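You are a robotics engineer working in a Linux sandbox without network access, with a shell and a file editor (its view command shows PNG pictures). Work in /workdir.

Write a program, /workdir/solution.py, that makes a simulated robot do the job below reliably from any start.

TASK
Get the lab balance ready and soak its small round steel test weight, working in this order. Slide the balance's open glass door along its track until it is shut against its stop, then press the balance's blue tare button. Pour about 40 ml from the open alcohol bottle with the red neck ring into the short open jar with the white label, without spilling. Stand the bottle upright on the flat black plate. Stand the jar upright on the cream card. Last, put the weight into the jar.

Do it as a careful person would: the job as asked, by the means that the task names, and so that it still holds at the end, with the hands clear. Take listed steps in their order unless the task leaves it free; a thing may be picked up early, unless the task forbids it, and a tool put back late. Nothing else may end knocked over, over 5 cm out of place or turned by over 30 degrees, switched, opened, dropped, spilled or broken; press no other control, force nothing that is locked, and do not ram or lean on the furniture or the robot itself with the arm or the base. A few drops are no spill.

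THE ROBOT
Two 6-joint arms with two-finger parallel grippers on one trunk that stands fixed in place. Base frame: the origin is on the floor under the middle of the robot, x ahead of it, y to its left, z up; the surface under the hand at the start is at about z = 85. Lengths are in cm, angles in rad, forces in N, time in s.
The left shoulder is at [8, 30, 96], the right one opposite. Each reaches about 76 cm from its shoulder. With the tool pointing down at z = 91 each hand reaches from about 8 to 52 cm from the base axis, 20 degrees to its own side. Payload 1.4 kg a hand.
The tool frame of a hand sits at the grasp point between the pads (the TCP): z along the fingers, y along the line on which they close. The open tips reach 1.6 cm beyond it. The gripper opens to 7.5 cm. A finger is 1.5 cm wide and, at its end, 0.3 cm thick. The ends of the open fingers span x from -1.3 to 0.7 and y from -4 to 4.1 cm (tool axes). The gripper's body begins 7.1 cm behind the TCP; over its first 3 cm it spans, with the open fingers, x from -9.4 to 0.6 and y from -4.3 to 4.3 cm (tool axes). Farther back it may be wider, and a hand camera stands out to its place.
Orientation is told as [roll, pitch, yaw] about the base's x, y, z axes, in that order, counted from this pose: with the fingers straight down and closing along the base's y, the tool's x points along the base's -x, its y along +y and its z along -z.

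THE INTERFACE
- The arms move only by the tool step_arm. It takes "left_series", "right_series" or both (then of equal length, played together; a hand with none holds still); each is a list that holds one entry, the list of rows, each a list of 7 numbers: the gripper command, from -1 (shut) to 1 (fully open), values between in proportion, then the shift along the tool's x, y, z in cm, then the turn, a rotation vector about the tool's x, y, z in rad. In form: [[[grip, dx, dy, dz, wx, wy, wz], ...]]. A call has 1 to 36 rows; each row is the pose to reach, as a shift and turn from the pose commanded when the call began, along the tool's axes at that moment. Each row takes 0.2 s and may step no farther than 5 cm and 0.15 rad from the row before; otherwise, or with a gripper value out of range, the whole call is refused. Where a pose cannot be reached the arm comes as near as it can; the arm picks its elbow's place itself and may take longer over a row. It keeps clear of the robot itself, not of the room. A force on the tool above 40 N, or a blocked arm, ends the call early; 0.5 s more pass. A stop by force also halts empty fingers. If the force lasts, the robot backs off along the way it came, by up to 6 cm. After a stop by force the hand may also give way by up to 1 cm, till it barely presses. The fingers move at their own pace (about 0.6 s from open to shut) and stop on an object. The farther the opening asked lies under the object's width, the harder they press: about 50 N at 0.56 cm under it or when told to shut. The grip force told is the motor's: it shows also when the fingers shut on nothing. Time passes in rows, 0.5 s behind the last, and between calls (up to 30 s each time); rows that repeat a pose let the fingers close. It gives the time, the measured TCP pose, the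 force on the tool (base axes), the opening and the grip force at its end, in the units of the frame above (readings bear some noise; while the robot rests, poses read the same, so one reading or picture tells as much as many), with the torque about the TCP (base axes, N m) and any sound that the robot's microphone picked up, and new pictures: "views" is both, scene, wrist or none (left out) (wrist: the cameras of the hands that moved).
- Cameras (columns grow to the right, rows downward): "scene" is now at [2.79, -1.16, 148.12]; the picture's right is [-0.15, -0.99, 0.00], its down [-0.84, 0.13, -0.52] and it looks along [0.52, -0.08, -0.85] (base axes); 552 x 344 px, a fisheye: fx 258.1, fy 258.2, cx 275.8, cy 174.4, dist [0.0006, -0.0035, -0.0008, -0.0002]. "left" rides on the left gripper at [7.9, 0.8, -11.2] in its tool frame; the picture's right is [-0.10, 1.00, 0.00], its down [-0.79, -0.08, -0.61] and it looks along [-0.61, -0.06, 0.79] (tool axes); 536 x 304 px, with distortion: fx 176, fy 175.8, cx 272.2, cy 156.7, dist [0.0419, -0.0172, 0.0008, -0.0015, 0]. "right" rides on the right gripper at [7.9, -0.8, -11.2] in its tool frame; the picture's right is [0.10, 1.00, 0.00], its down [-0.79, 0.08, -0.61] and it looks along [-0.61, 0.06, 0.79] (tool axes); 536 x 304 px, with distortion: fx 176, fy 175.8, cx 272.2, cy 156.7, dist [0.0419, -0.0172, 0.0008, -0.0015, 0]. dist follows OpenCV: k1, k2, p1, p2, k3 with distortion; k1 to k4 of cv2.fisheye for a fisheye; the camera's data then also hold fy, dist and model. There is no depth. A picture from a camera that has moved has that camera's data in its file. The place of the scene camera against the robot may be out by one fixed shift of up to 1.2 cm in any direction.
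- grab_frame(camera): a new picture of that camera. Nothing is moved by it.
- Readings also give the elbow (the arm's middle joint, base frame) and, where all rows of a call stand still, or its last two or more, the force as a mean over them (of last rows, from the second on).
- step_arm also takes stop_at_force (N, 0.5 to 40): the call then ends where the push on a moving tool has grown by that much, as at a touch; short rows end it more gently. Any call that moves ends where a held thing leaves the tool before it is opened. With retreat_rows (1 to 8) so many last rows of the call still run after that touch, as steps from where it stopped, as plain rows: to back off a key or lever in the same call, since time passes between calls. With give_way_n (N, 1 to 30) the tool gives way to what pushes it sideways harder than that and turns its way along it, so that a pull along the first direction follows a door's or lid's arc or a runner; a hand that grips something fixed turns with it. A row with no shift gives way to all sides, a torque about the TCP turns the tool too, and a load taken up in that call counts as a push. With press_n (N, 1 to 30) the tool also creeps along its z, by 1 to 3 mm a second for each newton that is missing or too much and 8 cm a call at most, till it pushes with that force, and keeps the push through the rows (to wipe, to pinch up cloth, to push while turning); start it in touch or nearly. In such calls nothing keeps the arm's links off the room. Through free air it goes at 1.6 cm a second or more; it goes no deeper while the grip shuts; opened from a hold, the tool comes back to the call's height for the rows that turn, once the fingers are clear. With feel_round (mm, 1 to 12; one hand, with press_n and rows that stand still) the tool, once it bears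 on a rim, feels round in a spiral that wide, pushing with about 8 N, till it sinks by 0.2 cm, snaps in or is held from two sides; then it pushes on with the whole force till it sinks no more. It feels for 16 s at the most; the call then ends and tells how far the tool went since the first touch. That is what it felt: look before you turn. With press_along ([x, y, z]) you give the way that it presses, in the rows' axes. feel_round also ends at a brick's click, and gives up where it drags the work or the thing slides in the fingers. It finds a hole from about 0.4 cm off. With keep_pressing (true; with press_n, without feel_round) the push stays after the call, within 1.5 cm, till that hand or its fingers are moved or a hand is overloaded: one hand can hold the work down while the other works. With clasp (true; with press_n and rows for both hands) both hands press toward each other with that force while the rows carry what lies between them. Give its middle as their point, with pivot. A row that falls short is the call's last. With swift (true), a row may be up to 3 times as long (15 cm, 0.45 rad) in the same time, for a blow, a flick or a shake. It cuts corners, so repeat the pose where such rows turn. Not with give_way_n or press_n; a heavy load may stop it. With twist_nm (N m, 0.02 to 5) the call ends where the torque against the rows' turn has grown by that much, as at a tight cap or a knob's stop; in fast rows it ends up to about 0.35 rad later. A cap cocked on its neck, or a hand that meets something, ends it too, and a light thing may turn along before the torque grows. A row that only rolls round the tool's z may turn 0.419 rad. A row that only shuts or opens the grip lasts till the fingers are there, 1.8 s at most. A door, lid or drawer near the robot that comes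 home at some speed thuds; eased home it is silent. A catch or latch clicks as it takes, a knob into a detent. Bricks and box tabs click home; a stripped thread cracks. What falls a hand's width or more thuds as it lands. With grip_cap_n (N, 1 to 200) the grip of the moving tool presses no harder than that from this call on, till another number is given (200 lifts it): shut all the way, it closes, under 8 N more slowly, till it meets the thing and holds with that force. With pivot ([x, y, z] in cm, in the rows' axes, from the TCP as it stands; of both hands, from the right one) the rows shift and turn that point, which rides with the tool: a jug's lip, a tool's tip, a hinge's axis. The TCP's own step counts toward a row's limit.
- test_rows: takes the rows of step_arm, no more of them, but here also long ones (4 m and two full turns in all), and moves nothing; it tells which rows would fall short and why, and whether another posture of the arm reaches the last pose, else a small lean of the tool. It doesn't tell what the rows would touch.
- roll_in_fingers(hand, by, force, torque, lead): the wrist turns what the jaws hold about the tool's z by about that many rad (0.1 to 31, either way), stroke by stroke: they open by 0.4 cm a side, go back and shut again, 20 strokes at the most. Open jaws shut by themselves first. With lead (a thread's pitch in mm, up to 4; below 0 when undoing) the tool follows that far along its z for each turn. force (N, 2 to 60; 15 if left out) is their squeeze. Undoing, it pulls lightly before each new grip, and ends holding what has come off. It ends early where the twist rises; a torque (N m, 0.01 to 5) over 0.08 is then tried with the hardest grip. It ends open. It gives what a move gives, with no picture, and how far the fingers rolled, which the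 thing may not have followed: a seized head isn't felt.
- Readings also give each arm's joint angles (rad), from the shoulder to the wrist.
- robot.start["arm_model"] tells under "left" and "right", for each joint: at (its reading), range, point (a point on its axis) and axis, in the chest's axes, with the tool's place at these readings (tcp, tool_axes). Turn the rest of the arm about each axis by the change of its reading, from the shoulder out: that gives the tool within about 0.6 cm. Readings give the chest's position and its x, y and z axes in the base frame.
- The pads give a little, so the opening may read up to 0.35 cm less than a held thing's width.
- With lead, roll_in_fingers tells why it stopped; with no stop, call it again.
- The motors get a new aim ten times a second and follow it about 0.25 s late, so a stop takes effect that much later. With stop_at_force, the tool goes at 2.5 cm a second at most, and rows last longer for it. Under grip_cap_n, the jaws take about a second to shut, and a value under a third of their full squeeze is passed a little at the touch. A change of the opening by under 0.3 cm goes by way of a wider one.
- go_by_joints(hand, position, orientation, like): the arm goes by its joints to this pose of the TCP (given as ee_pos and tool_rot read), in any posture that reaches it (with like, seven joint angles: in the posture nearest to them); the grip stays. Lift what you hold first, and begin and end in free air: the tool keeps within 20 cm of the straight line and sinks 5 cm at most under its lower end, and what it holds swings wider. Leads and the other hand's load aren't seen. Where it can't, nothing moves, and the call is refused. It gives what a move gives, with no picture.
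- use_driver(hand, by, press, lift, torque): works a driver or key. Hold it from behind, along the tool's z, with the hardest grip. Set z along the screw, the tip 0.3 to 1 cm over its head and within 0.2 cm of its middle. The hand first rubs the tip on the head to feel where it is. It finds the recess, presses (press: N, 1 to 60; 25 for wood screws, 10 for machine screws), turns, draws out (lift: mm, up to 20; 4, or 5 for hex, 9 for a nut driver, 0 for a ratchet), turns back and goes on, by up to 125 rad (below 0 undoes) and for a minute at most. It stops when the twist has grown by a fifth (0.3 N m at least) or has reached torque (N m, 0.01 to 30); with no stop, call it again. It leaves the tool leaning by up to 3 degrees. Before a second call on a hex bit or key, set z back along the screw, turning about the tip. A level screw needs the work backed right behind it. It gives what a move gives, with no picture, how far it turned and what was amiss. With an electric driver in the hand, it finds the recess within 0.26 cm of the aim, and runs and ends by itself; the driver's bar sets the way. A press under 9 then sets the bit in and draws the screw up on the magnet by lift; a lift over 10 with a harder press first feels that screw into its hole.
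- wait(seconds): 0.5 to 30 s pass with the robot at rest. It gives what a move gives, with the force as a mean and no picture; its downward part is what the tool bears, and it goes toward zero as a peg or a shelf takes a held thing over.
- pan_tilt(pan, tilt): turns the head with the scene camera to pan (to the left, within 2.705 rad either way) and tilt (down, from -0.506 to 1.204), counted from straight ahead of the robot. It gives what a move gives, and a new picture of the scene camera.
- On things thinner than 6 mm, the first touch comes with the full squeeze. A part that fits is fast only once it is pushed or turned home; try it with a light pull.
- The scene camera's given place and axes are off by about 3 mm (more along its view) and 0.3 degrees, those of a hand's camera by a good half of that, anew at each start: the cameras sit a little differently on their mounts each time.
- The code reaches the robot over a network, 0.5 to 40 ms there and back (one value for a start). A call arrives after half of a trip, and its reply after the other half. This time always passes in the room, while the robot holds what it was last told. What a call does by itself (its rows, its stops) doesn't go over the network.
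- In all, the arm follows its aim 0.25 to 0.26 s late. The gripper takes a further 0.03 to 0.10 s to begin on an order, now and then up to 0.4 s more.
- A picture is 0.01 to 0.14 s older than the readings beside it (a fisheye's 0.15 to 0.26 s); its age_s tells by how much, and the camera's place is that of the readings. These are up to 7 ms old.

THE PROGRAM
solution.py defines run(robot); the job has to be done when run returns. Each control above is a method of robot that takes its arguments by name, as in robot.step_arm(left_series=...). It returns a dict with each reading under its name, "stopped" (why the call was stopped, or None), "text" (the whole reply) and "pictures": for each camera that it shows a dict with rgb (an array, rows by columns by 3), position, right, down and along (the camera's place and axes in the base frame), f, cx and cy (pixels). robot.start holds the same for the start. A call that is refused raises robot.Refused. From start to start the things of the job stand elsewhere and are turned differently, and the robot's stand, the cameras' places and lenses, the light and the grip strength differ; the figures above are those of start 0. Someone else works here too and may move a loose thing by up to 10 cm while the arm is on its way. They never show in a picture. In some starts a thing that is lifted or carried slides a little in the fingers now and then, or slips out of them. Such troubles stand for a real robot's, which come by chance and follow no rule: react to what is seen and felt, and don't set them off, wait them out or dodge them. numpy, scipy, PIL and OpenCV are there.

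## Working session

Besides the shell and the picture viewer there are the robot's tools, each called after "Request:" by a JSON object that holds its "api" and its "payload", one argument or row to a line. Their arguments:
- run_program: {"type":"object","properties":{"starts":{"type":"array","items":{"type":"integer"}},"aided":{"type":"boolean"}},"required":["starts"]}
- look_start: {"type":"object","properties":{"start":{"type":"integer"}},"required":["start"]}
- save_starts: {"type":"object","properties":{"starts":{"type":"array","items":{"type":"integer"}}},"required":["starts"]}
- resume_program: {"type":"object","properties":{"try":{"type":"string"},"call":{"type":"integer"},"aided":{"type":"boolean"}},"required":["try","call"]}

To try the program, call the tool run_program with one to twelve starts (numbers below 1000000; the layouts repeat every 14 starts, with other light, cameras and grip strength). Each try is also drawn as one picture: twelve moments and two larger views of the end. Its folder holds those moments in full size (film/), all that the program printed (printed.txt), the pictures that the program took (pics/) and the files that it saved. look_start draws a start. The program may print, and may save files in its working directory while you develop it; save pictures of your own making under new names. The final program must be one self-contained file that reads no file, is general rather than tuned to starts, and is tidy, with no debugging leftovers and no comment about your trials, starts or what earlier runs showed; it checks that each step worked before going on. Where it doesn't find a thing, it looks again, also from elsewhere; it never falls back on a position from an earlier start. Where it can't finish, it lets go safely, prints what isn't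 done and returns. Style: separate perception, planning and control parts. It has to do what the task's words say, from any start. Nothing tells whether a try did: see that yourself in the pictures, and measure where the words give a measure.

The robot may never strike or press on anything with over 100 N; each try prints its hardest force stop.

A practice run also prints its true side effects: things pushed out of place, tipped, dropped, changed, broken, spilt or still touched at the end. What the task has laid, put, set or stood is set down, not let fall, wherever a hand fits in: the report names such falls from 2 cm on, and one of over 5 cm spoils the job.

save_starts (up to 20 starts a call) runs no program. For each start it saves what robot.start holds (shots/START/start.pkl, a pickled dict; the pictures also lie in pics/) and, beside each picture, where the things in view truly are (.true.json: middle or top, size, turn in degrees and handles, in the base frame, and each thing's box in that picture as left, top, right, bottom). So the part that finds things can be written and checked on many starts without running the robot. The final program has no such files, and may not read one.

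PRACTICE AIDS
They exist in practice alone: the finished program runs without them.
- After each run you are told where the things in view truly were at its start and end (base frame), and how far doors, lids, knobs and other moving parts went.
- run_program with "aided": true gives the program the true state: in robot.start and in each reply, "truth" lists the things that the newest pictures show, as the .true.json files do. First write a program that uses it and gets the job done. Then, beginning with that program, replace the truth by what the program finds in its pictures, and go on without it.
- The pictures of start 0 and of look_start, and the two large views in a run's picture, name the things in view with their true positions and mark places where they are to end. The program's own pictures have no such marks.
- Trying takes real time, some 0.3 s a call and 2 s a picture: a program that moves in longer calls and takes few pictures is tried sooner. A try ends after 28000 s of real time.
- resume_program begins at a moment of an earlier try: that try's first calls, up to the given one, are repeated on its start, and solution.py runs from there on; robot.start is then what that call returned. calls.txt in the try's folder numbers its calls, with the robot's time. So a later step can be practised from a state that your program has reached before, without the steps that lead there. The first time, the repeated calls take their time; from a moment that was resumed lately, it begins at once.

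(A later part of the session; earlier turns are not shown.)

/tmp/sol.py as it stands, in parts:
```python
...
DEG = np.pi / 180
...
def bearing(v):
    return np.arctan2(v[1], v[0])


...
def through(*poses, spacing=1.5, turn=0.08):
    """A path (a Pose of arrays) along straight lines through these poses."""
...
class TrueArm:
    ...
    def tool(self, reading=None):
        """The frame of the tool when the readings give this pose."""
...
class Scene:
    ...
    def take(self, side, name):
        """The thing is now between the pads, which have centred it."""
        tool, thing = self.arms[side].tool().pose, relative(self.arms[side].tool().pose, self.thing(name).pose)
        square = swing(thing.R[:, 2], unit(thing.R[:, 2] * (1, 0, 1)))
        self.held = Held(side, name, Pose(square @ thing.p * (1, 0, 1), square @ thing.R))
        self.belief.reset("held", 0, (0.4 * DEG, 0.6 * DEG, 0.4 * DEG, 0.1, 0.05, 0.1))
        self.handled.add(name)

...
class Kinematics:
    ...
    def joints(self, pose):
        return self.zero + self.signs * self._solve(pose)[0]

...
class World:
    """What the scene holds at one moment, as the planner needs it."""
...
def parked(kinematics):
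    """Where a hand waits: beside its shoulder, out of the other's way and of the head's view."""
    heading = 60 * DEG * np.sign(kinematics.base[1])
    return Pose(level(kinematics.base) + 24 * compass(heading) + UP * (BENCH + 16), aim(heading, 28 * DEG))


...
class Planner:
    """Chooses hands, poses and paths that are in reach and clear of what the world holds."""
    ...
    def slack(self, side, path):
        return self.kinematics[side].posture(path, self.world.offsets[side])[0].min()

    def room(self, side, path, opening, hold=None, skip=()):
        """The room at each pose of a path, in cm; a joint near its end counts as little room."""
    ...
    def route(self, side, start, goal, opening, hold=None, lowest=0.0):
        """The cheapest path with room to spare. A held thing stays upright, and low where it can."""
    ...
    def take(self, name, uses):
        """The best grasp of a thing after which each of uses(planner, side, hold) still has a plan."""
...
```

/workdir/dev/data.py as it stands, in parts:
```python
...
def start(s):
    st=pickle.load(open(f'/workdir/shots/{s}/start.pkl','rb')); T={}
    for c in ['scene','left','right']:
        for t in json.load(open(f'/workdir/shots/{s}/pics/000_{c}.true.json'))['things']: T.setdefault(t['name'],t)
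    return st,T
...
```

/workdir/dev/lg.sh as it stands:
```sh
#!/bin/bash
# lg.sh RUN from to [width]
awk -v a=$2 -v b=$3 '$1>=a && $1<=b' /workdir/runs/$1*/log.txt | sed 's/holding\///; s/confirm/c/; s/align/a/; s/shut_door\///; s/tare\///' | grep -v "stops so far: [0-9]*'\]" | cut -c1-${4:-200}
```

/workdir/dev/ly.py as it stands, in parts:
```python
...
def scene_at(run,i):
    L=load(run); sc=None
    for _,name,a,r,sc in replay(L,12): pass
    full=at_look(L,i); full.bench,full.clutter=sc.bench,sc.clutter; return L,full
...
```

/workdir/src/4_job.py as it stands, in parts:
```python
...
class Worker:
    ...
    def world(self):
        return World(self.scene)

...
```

```bash
cd /workdir; dev/lg.sh 020_start13 30 60 220; cat dev/ly.py; cat dev/rp.py; cat dev/logwrap.py
```

```text
 30 _press_button:2130/a R fin+91 bal+71 bea!29 but+91 kno+83 | d 0.14 0.2 |  button -0.0
 30   a True [0.   0.08 0.17] [-0.21  0.19  0.14]
 32 _press_button:2131/a R fin+87 bal+74 bea+59 | d 0.06 0.1 |  button -0.0
 32   a True [0.08 0.08 0.11] [-0.14  0.17 -0.11]
 35 _press_button:2133/a R jar?29 bal+80 | d 0.06 0.0 |  button -0.0
 39 _press_button:2133/a R jar?51 bal+84 | d 0.06 0.0 |  button -0.0
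 43 _press_button:2133/a R jar?42 bal+77 | d 0.02 0.0 |  button -0.0
 43   a True [ 0.01 -0.   -0.09] [0.12 0.07 0.1 ]
 45 !! _press_button:2136 None ['heard: click']
 47   press True
 48 pour/c S car?05 pla+66 jar+60 wei+78 bot+50 bal+85 bea!40 kno+65 | pla[ 0.3 -0.2] bot[ 0.4 -0.2] jar[ 0.5 -0.1] wei[ 0. -0.]
 48   TAKE bottle right 4.56 head -32.15 lean 68.0
# coverage of the lying-weight plans
from rp import *
import time
def scene_at(run,i):
    L=load(run); sc=None
    for _,name,a,r,sc in replay(L,12): pass
    full=at_look(L,i); full.bench,full.clutter=sc.bench,sc.clutter; return L,full
if __name__=='__main__':
    run=sys.argv[1]; L=load(run); i=max(k for k,(t,r,a) in enumerate(L) if 'est' in r and t.startswith('soak/holding') and '_grip' not in t and r['est']['seen'].get('weight') and abs(r['est']['things']['weight'][0][0])<70)
    L,sc=scene_at(run,i); p=sc.thing('weight').pose.p; j=sc.thing('jar').pose.p; print(i,p,j)
    for place in [p,(p+j)/2,p+(8,0,0),(p+j)/2+(7,0,0)]:
        row=[]; t=time.time()
        for yaw in range(0,360,30):
            sc.expect('weight',(place[0],place[1],yaw*DEG),0.2,LYING); pl=Planner(World(sc)); g=pl.take('weight',(Planner.righting,))
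            if g is None: row.append('   --    '); continue
            h=Hold.of('weight',pl.world.things['weight'],g.pose); r=pl.righting(g.side,h)
            row.append('%s%4.1f t%2d '%(g.side[0],g.score,np.arccos((r.R@h.axis)[2].clip(-1,1))/DEG+.5))
        print(place[:2].round(),'|'.join(row),'%.1fs'%((time.time()-t)/12))
# offline replay of the perception events of a logged run
from V import *
NAMES={'bottle': 'alcohol bottle', 'jar': 'nozzle tip jar', 'beaker': 'lab beaker', 'weight': 'test weight', 'plate': 'black shim plate', 'card': 'lot card'}
def rpose(r,side): return Pose(np.array(r[side+'_ee_pos'],float),Rotation.from_euler('xyz',r[side+'_tool_rot']).as_matrix()@FINGERS_DOWN)
def fresh(L):
    s=L[0][1]; chest=np.array(s['chest position'])
    return Scene({k:Kinematics(s['arm_model'][k],chest) for k in SIDES},{k:rpose(s,k) for k in SIDES})
def mklook(L,i):
    k,p=list(L[i][1]['pictures'].items())[0]; l=Look(k,p); l.index=i; return l
def replay(L,upto=10**9,scene=None,first=0):
    """yields (call, method, args, result, scene)"""
    scene=scene or fresh(L); looks={}
    for i,side,name,args,kw in L[0][1]['events']:
        if i>upto: break
        if i<first: continue
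        a=[]
        for kind,x in args:
            if kind=='look':
                if x not in looks: looks={k:v for k,v in looks.items() if k>x-8}; looks[x]=mklook(L,x)
                x=looks[x]
            a.append((x[0][2] if name=='release' else Pose(*x)) if kind=='pose' else x)
        yield i,name,a,getattr(scene.arms[side] if name=='note' else scene,name)(*a,**kw),scene
def at_look(L,i):
    """the scene as logged after look i"""
    sc=fresh(L); e=L[i][1]['est']; b=e['belief']; sc.belief.restore((dict(b[0]),b[1].copy(),b[2].copy()))
    sc.rests={n:Pose(*p) for n,p in e['rests'].items()}; r=L[i][1]['_readings'] or L[i][1]
    if e['held']: sc.held=Held(e['held'][0],e['held'][1],Pose(*e['held'][2]))
    for k,a in sc.arms.items(): a.reading=rpose(r,k); a.opening=r[k+'_opening']
    return sc


# ---- dev logging
import pickle as _pickle, traceback as _tb, time as _time, sys as _sys
LOG, TXT, _Q, _JOB = [], [], {}, []
np.set_printoptions(precision=2, suppress=True, linewidth=250)
_NAMES = {'bottle': 'alcohol bottle', 'jar': 'nozzle tip jar', 'beaker': 'lab beaker', 'weight': 'test weight', 'plate': 'black shim plate', 'card': 'lot card'}
def _tag():
    f, names = _sys._getframe(1), []
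    while f:
        if isinstance(f.f_locals.get('self'), Worker) and not f.f_code.co_name.startswith('<') and f.f_code.co_name not in ('picture', 'look', '_w', '_p', 'persist'):
            names.append(f.f_code.co_name + ':%d' % f.f_lineno * (len(names) < 9 and f.f_code.co_name in ('_push_door', '_press_button', '_grip', 'set_down', '_pour_out', '_dip', 'stand')))
        f = f.f_back
    return '/'.join(names[::-1])
def say(*a):
    TXT.append('%3d ' % (len(LOG) - 1) + ' '.join(str(np.round(x, 2)) if isinstance(x, (np.ndarray, float)) else str(x) for x in a))
def _pack(reply):
    r = dict(reply)
    r['pictures'] = {k: dict(p, rgb=None, png=cv2.imencode('.png', p['rgb'])[1]) for k, p in (reply.get('pictures') or {}).items()}
    return r
_call = Link.call
def _logged(self, tool, **arguments):
    reply = _call(self, tool, **arguments)
    LOG.append((_tag(), _pack(reply), {'tool': tool, 'args': arguments}))
    extra = [l for l in reply.get('text', '').split('\n') if l and not l.startswith(('left', 'right', 'time', 'chest', 'head pan', 'truth', 'taken', 'stops so far'))]
    if extra or reply.get('stopped'):
        say('!!', LOG[-1][0], reply.get('stopped'), [e[:200] for e in extra]); 'click' in TXT[-1] or print(TXT[-1][:200])
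    return reply
Link.call = _logged
_match = Scene._match
def _m(self, look, name, loose=0):
    r = _match(self, look, name, loose); _Q[name] = (r[0].quality, r[0].shown); return r
Scene._match = _m
EVENTS, _DEPTH = [], [0]
_init = Look.__init__
def _i(self, source, picture):
    _init(self, source, picture); self.index = len(LOG) - 1
Look.__init__ = _i
def _record(cls, name):
    old = getattr(cls, name)
    def _w(self, *a, **k):
        if not _DEPTH[0]:
            EVENTS.append((len(LOG) - 1, getattr(self, 'side', None), name, [('look', x.index) if isinstance(x, Look) else ('pose', tuple(x)) if isinstance(x, Pose) else ('', x) for x in a], k))
        _DEPTH[0] += 1
        try: return old(self, *a, **k)
        finally: _DEPTH[0] -= 1
    setattr(cls, name, _w)
_record(TrueArm, 'note')
for _n in ('survey', 'observe', 'calibrate', 'find', 'find_moved', 'take', 'release', 'expect_gap', 'forget'): _record(Scene, _n)
_observe = Scene.observe
def _o(self, look):
    _Q.clear(); i = look.index; reply = LOG[i][1]
    before = {k: a.tool().pose for k, a in self.arms.items()}
    _observe(self, look)
    reply['est'] = dict(camera=tuple(self.camera(look).pose), things={n: tuple(self.thing(n).pose) for n in list(self.rests) + ['knob', 'button']},
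                        tools={k: tuple(a.tool().pose) for k, a in self.arms.items()}, seen=dict(look.seen), belief=self.belief.copy(), held=self.held and (self.held.side, self.held.name, tuple(self.held.pose)),
                        rests={n: tuple(p) for n, p in self.rests.items()}, opening={k: a.opening for k, a in self.arms.items()})
    s = ' '.join('%s%s%02d' % (n[:3], {True: '+', False: '!', None: '?'}[look.seen.get(n, True)], q * 100) for n, (q, sh) in _Q.items() if sh > 0.15)
    if look.source in SIDES:
        a, b = self.arms[look.source].tool().pose, before[look.source]
        s += ' | d %.2f %.1f' % (norm(a.p - b.p), norm(rotvec(a.R @ b.R.T)) / DEG)
    T = {t['name']: t for t in reply.get('truth', [])}
    if self.held:
        pose = self.thing(self.held.name).pose; t = T.get(_NAMES[self.held.name])
        s += ' | tilt %.1f z %.2f' % (np.arccos(min(pose.R[2, 2], 1)) / DEG, pose.p[2] - BENCH)
        if t: s += ' true %s err %s' % (t['tilt'], carried(pose, UP * SHAPES[self.held.name].height / 2) - t['centre'])
    if T:
        s += ' | ' + ' '.join('%s%s' % (n[:3], (self.thing(n).pose.p[:2] - T[_NAMES[n]]['centre'][:2]).round(1)) for n in self.resting() if look.seen.get(n) and _NAMES.get(n) in T and n != 'beaker')
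    if 'door' in LOG[i][0]: s += ' gap %.2f %s' % (self.belief['gap'][0], T.get('lab balance side door', {}).get('now', ''))
    if 'tare' in LOG[i][0]: s += ' button %s' % T.get('lab balance tare button', {}).get('now', '')
    say(LOG[i][0], look.source[0].upper(), s)
Scene.observe = _o
_find = Scene.find
def _f(self, look, name, *a, **k):
    old = self.thing(name).pose.p if name in self.rests else None
    r = _find(self, look, name, *a, **k)
    if name != 'beaker' or r: say('  find', name, look.source, r, old, self.thing(name).pose.p if r else '', self.rests[name].p[2] if r else '', np.array(_Q.get(name, 0)))
    if r and old is not None and norm(old - self.thing(name).pose.p) > 1.5: print(TXT[-1])
    return r
Scene.find = _f
def _wrap(cls, name, show):
    old = getattr(cls, name)
    def _w(self, *a, **k):
        r = old(self, *a, **k); show(self, r, *a); return r
    setattr(cls, name, _w)
_wrap(Worker, 'align', lambda s, r, arm, goal, *a: say('  align', r, arm.pose.p - goal().p, rotvec(arm.pose.R @ goal().R.T) / DEG))
_wrap(Worker, 'recover', lambda *a: print('recovered'))
_wrap(Planner, 'take', lambda s, g, name, *a: g and say('  TAKE', name, g.side, g.score, 'head', bearing(g.pose.R[:, 2]) / DEG, 'lean', np.arccos(-g.pose.R[2, 2]) / DEG))
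_wrap(Worker, 'inspect_weight', lambda s, r: (say('  INSPECT', lies(s.scene.thing('weight').pose), s.scene.belief['weight'] / (1, 1, DEG), [(t['centre'], t['yaw'], t['tilt']) for t in LOG[-1][1].get('truth', []) if t['name'] == 'test weight']), print(TXT[-1])))
_wrap(Planner, 'door', lambda s, g: g and say('  DOOR', g.side, g.score, (bearing(g.R[:, 2]) - s.world.balance.yaw) / DEG + 90, np.arccos(-g.R[2, 2]) / DEG))
_wrap(Planner, 'button', lambda s, g: g and say('  BUTTON', g.side, g.score, bearing(g.R[:, 2]) / DEG, np.arccos(-g.R[2, 2]) / DEG, np.arcsin(g.R[2, 1]) / DEG))
_wrap(Job, '_pour_out', lambda s, r, arm, g: (say('  POUR', r, g.score, g.heading / DEG, bearing(g.way) / DEG, g.lift, 'tilt', s._tilt() / DEG), print(TXT[-1])))
_wrap(Job, '_push_door', lambda s, r, *a: (say('  door', r), r or print(TXT[-1])))
_wrap(Job, '_press_button', lambda s, r, *a: (say('  press', r), r or print(TXT[-1])))
_persist = Worker.persist
def _p(self, step):
    try: return _persist(self, step)
    except Failed: raise
    except Exception: print(_tb.format_exc()[-1000:]); raise
Worker.persist = _p
_run = run
def run(robot):
    LOG.clear(); TXT.clear(); EVENTS.clear(); LOG.append(('start', _pack(robot.start), None)); t = _time.process_time()
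    try:
        _run(robot)
    except Exception:
        print(_tb.format_exc()[-1200:])
    finally:
        print('calls', len(LOG) - 1, 'pics', sum(len(r['pictures']) for _, r, _ in LOG), 'cpu %.0f' % (_time.process_time() - t))
        LOG[0][1]['events'] = EVENTS; _pickle.dump(LOG, open('log.pkl', 'wb')); open('log.txt', 'w').write('\n'.join(TXT) + '\n')
```

```bash
cd /workdir; cat src/2a_model.py; cat runs/020_start13/printed.txt; tail -5 runs/020_start13/log.txt | cut -c1-200; grep -n "BUTTON\|DOOR" runs/020_start13/log.txt
```

```text
# ======================================================================================
# Planning
# ======================================================================================

class Kinematics:
    """Closed-form kinematics of one arm: a turret, three parallel joints, and two in the wrist."""

    def __init__(self, model, chest):
        moving = [i for i, (low, high) in enumerate(model["range"]) if high > low]
        self.rest, self.limits, points, axes = (
            np.array(model[key], float)[moving] for key in ("at", "range", "point", "axis"))
        self.points, self.axes = points + chest, unit(axes)
        self.tool = Pose(np.array(model["tcp"]) + chest, rot(rotvec(np.array(model["tool_axes"]).T)))
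        self.base = self.points[0]
        wrist = self.points[5] + self.axes[5] * ((self.points[4] - self.points[5]) @ self.axes[5])
        self.wrist = self.tool.R.T @ (wrist - self.tool.p)
        chain = np.vstack([self.points[1:4], wrist])
        plane = np.stack([(chain - self.base) @ np.cross(self.axes[1], UP), chain[:, 2]], -1)
        self.shoulder, self.links = plane[0], norm(np.diff(plane, axis=0))
        fingers = self.tool.R[:, 2]
        self.signs = np.round([self.axes[0] @ UP, -1, -1, -1,
                               self.axes[4] @ np.cross(fingers, self.axes[1]), self.axes[5] @ fingers])
        self.zero = self.rest - self.signs * self._solve(self.tool)[0]

    def _solve(self, pose):
        wrist = pose.p + pose.R @ self.wrist
        out = unit(level(wrist - self.base))
        fingers = pose.R[..., 2]
        sideways = np.arcsin(np.clip((fingers * np.cross(UP, out)).sum(-1), -1, 1))
        hand = np.arctan2(fingers[..., 2], (fingers * out).sum(-1))
        upper, fore, last = self.links
        dr = norm(level(wrist - self.base)) - last * np.cos(hand) - self.shoulder[0]
        dz = wrist[..., 2] - last * np.sin(hand) - self.shoulder[1]
        bend = np.arccos(np.clip((dr ** 2 + dz ** 2 - upper ** 2 - fore ** 2) / (2 * upper * fore), -1, 1))
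        rise = np.arctan2(dz, dr) + np.arctan2(fore * np.sin(bend), upper + fore * np.cos(bend))
        back = np.cos(hand)[..., None] * UP - np.sin(hand)[..., None] * out
        roll = np.arctan2((pose.R[..., 1] * back).sum(-1), -(pose.R[..., 0] * back).sum(-1))
        angles = np.stack([np.arctan2(out[..., 1], out[..., 0]), rise, -bend,
                           hand - rise + bend, sideways, roll], -1)
        shoulder = level(self.base) + self.shoulder[0] * out + self.shoulder[1] * UP
        elbow = shoulder + upper * (np.cos(rise)[..., None] * out + np.sin(rise)[..., None] * UP)
        knuckle = shoulder + dr[..., None] * out + dz[..., None] * UP
        links = [elbow + s * (knuckle - elbow) for s in (0, 0.25, 0.5, 0.75, 1)]
        links += [(knuckle + wrist) / 2, wrist + 6 * back]
        return angles, np.stack(links, -2)

    def joints(self, pose):
        return self.zero + self.signs * self._solve(pose)[0]

    def posture(self, pose, offsets=0):
        """How far the joints' readings stay from their ends, and the middles of balls that fill the links."""
        angles, links = self._solve(pose)
        q = self.zero + self.signs * angles - offsets
        slack = np.minimum(q - self.limits[:, 0], self.limits[:, 1] - q).min(-1)
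        return np.minimum(slack, -angles[..., 2] - 0.15), links

    def forward(self, q):
        """The tool's pose at these joint angles, with a point on each joint's axis and that axis."""
        R, t, points, axes = np.eye(3), np.zeros(3), [], []
        for point, axis, angle in zip(self.points, self.axes, q - self.rest):
            points.append(R @ point + t)
            axes.append(R @ axis)
            step = cv2.Rodrigues(axis * angle)[0]
            R, t = R @ step, R @ (point - step @ point) + t
        return Pose(R @ self.tool.p + t, R @ self.tool.R), np.array(points), np.array(axes)

    def heading_to(self, point):
        return bearing(point - self.base)


LINK_RADIUS = 3.7
# Sections of a finger along the tool's z: z, x of its back edge, thickness in front and at the back.
FINGER = [(1.6, -0.6, 0.2, 0.2), (0.6, -1.5, 0.4, 0.3), (-0.6, -2.6, 0.65, 0.5), (-2.0, -3.9, 1.15, 0.8),
          (-3.2, -5.0, 1.65, 1.0), (-4.5, -7.0, 2.2, 1.3), (-5.6, -9.7, 2.5, 1.5), (-7.0, -9.7, 2.5, 1.5)]
FINGER_FRONT = 0.65
PALM = [(x, y, z, 0.0) for x in (-9.9, -6.3, -2.7, 0.9) for y in (-4.3, 0, 4.3) for z in (-6.5, -8.5)]
MOTORS = [(-4.4, 0, -11, 3), (-4.4, 0, -15, 3), (-4.4, 0, -19, 3), (-8, 0, -10, 1.8)]
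CAMERA_STALK = [(1, 0, -12.2, 0.6), (3.2, 0, -12.2, 0.7), (5.4, 0, -12, 0.9), (8.7, 0, -11.7, 2.0)]


def finger_balls(opening, sides=(-1, 1), sections=FINGER):
    balls = []
    for (z, back, front_thickness, back_thickness), side in product(sections, sides):
        for s in (0, 0.5, 1):
            x = FINGER_FRONT + s * (back - FINGER_FRONT)
            thickness = front_thickness + s * (back_thickness - front_thickness)
            balls.append((x, side * (opening / 2 + thickness), z, 0.0))
        balls.append((back, side * opening / 2, z, 0.0))
    return np.array(balls)


def hand_balls(opening):
    """Balls (x, y, z, radius) in the tool's frame that stand for the hand."""
    return np.vstack([finger_balls(opening), PALM, MOTORS, CAMERA_STALK])


def mouth_fit(hold, opening, R, radius):
    """How deep a held thing can hang in a round mouth, and the middle of that mouth from the TCP."""
    sections = ndimage.zoom(np.array(FINGER), (5, 1), order=1)
    points, fit = np.vstack([finger_balls(opening, sections=sections), hold.balls()])[:, :3] @ R.T, None
    for depth in np.arange(0.5, SHAPES["jar"].height - 0.6, 0.125):
        middle, needed = cv2.minEnclosingCircle(np.float32(points[points[:, 2] < points[:, 2].min() + depth, :2]))
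        if needed > radius and fit:
            break
        fit = depth, np.r_[middle, points[:, 2].min() + depth]
    return fit


class Hold(namedtuple("Hold", "name foot axis")):
    """A thing in the fingers: the middle of its foot and its axis, in the tool's frame."""

    @classmethod
    def of(cls, name, thing, tool):
        return cls(name, within(tool, thing.p), thing.R[:, 2] @ tool.R)

    def balls(self):
        rings = [circle(radius, z, 12) for radius, z in SHAPES[self.name].profile]
        rings.append(circle(SHAPES[self.name].radius, 0.35 * SHAPES[self.name].height, 12))
        points = self.foot + np.vstack(rings) @ swing(UP, self.axis).T
        return np.c_[points, np.zeros(len(points))]

    def upright(self, heading):
        """Tool axes that hold the thing upright with the fingers toward this heading."""
        R = swing(self.axis, UP)
        return rot(UP * (heading - bearing(np.cross(R[:, 1], UP)))) @ R

    def over(self, spot, R):
        """The pose with these tool axes that has the thing's middle over a spot and its lowest point level with it."""
        middle = R @ (self.foot + self.axis * SHAPES[self.name].height / 2)
        return Pose(spot - level(middle) - UP * (R[..., 2, :] @ self.balls()[:, :3].T).min(-1)[..., None], R)

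    def standing(self, foot, heading):
        return self.over(foot, self.upright(heading))


def box_distance(points, low, high):
    d = np.maximum(np.array(low) - points, points - np.array(high))
    return norm(np.maximum(d, 0)) + np.minimum(d.max(-1), 0)


class World:
    """What the scene holds at one moment, as the planner needs it."""

    def __init__(self, scene):
        self.balance = Balance(*scene.belief["balance"], scene.belief["gap"][0])
        self.things = {name: scene.thing(name).pose for name in scene.rests}
        self.obstacles = set(scene.resting()) & set(SHAPES)
        self.bench, self.clutter = scene.bench, scene.clutter
        self.kinematics = {side: arm.kinematics for side, arm in scene.arms.items()}
        self.offsets = {side: scene.belief[side, "offsets"] for side in SIDES}

    def top(self, name):
        """The middle of a flat thing's upper face."""
        return self.things[name].p + UP * FLATS[name][2]

    def free_spots(self, name):
        """Places on the mat round a thing that are clear of the mat's edge and of the other things."""
        spots = bench_grid(self.things[name].p, 18, 3.0)
        gaps = [self.distance(spots + 2 * UP, (name,)), self.clutter.distance(spots + 2 * UP)]
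        gaps += [norm(spots - self.things[flat].p) - 2 for flat in set(FLATS) & set(self.things)]
        return spots[self.bench.holds(spots, -4) & (np.min(gaps, 0) > 6)]

    def distance(self, points, skip=()):
        """From each point to the nearest known obstacle above the bench."""
        distances = [np.full(points.shape[:-1], 50.0)]
        if "balance" not in skip:
            q = self.balance.local(points)
            panel = (q - Balance.BUTTON) @ Balance.PANEL_NORMAL + 0.25
            distances += [box_distance(q, (-16.6, -10.6, 0), (6.5, 10.6, 31)),
                          np.maximum(box_distance(q, (5, -10.3, 0), (16.8, 10.3, 8)), panel),
                          box_distance(q, (-11.2 - self.balance.gap, 9.6, 8), (0, 10.5, 30))]
            if "knob" not in skip:
                distances.append(norm(points - self.balance.knob()) - 1.0)
        for name in self.obstacles - set(skip):
            q = within(self.things[name], points)
            out, over = norm(q[..., :2]) - SHAPES[name].radius_at(q[..., 2]), q[..., 2] - SHAPES[name].height
            distances.append(np.where((out > 0) & (over > 0), np.hypot(out, over), np.maximum(out, over)))
        return np.min(distances, 0)


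Stopped, as there is no free way for the right hand. Not done: pour the alcohol; stand the bottle on the plate; stand the jar on the card; put the weight into the jar; check the result.
The hands may not be clear, as there is no free way for the right hand.
calls 49 pics 18 cpu 34
 43   align True [ 0.01 -0.   -0.09] [0.12 0.07 0.1 ]
 45 !! tare/_press_button:2136 None ['heard: click']
 47   press True
 48 pour/confirm S car?05 pla+66 jar+60 wei+78 bot+50 bal+85 bea!40 kno+65 | pla[ 0.3 -0.2] bot[ 0.4 -0.2] jar[ 0.5 -0.1] wei[ 0. -0.]
 48   TAKE bottle right 4.56 head -32.15 lean 68.0
9:  6   DOOR right 4.5 0.0 78.0
21: 28   BUTTON right 2.85 -49.77 60.0 0.0
```

```bash
cd /workdir/dev; export MALLOC_TRIM_THRESHOLD_=1000000000 MALLOC_MMAP_THRESHOLD_=1000000000; cat > r13.py <<'E'
from ly import *
L,sc=scene_at('020_start13',48)
pl=Planner(World(sc)); arm=sc.arms['right']; start=arm.tool().pose
print('start',start.p,bearing(start.R[:,2])/DEG,np.arccos(-start.R[2,2])/DEG, L[48][1].get('right_joint angles'), L[47][1].get('right_joint angles'))
print('room',pl.room('right',through(start,start),7.5), pl.room('right',through(start,start),0), pl.slack('right',through(start,start)))
k=pl.kinematics['right']; print(k.joints(start),k.limits.T)
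g=pl.take('bottle',(Planner.pour,Planner.placing)); print(g.near.p, pl.room('right',through(g.near,g.near),7.5))
for goal in (g.near,parked(k)):
    try: p=pl.route('right',start,goal,7.5); print('ok',len(p.p),pl.room('right',p,7.5))
    except Failed as e: print(e)
print(sc.world if hasattr(sc,'world') else '', pl.world.balance, {n:p.p for n,p in pl.world.things.items()})
E
python r13.py; python V.py 020_start13 2 1.5 - 48 43
```

```text
start [ 66.94 -32.95  95.86] -49.87322074694154 59.677690472871426 None [0.131, 0.874, 0.0, 0.909, 0.559, 2.412, 0.668]
room [0.63 0.63] [1.8 1.8] 0.40615854724978007
[0.12 0.94 0.8  0.65 2.38 0.64] [[-2.58 -1.54  0.03 -1.54  0.03 -2.06]
 [ 3.02  2.06  3.05  1.54  3.11  2.06]]
[ 38.2  -50.24  93.28] [3.22 3.22]
there is no free way for the right hand
there is no free way for the right hand
 <sol.Balance object at 0x7fcbbc479010> {'balance': array([ 70.77, -45.74,  85.  ]), 'card': array([ 40.42, -39.92,  85.  ]), 'plate': array([ 32.6 , -49.45,  85.  ]), 'bottle': array([ 43.95, -53.86,  85.  ]), 'jar': array([ 54.31, -30.91,  85.  ]), 'beaker': array([ 52.99, -67.21,  85.  ]), 'weight': array([ 63.4 , -10.34,  85.  ])}
```

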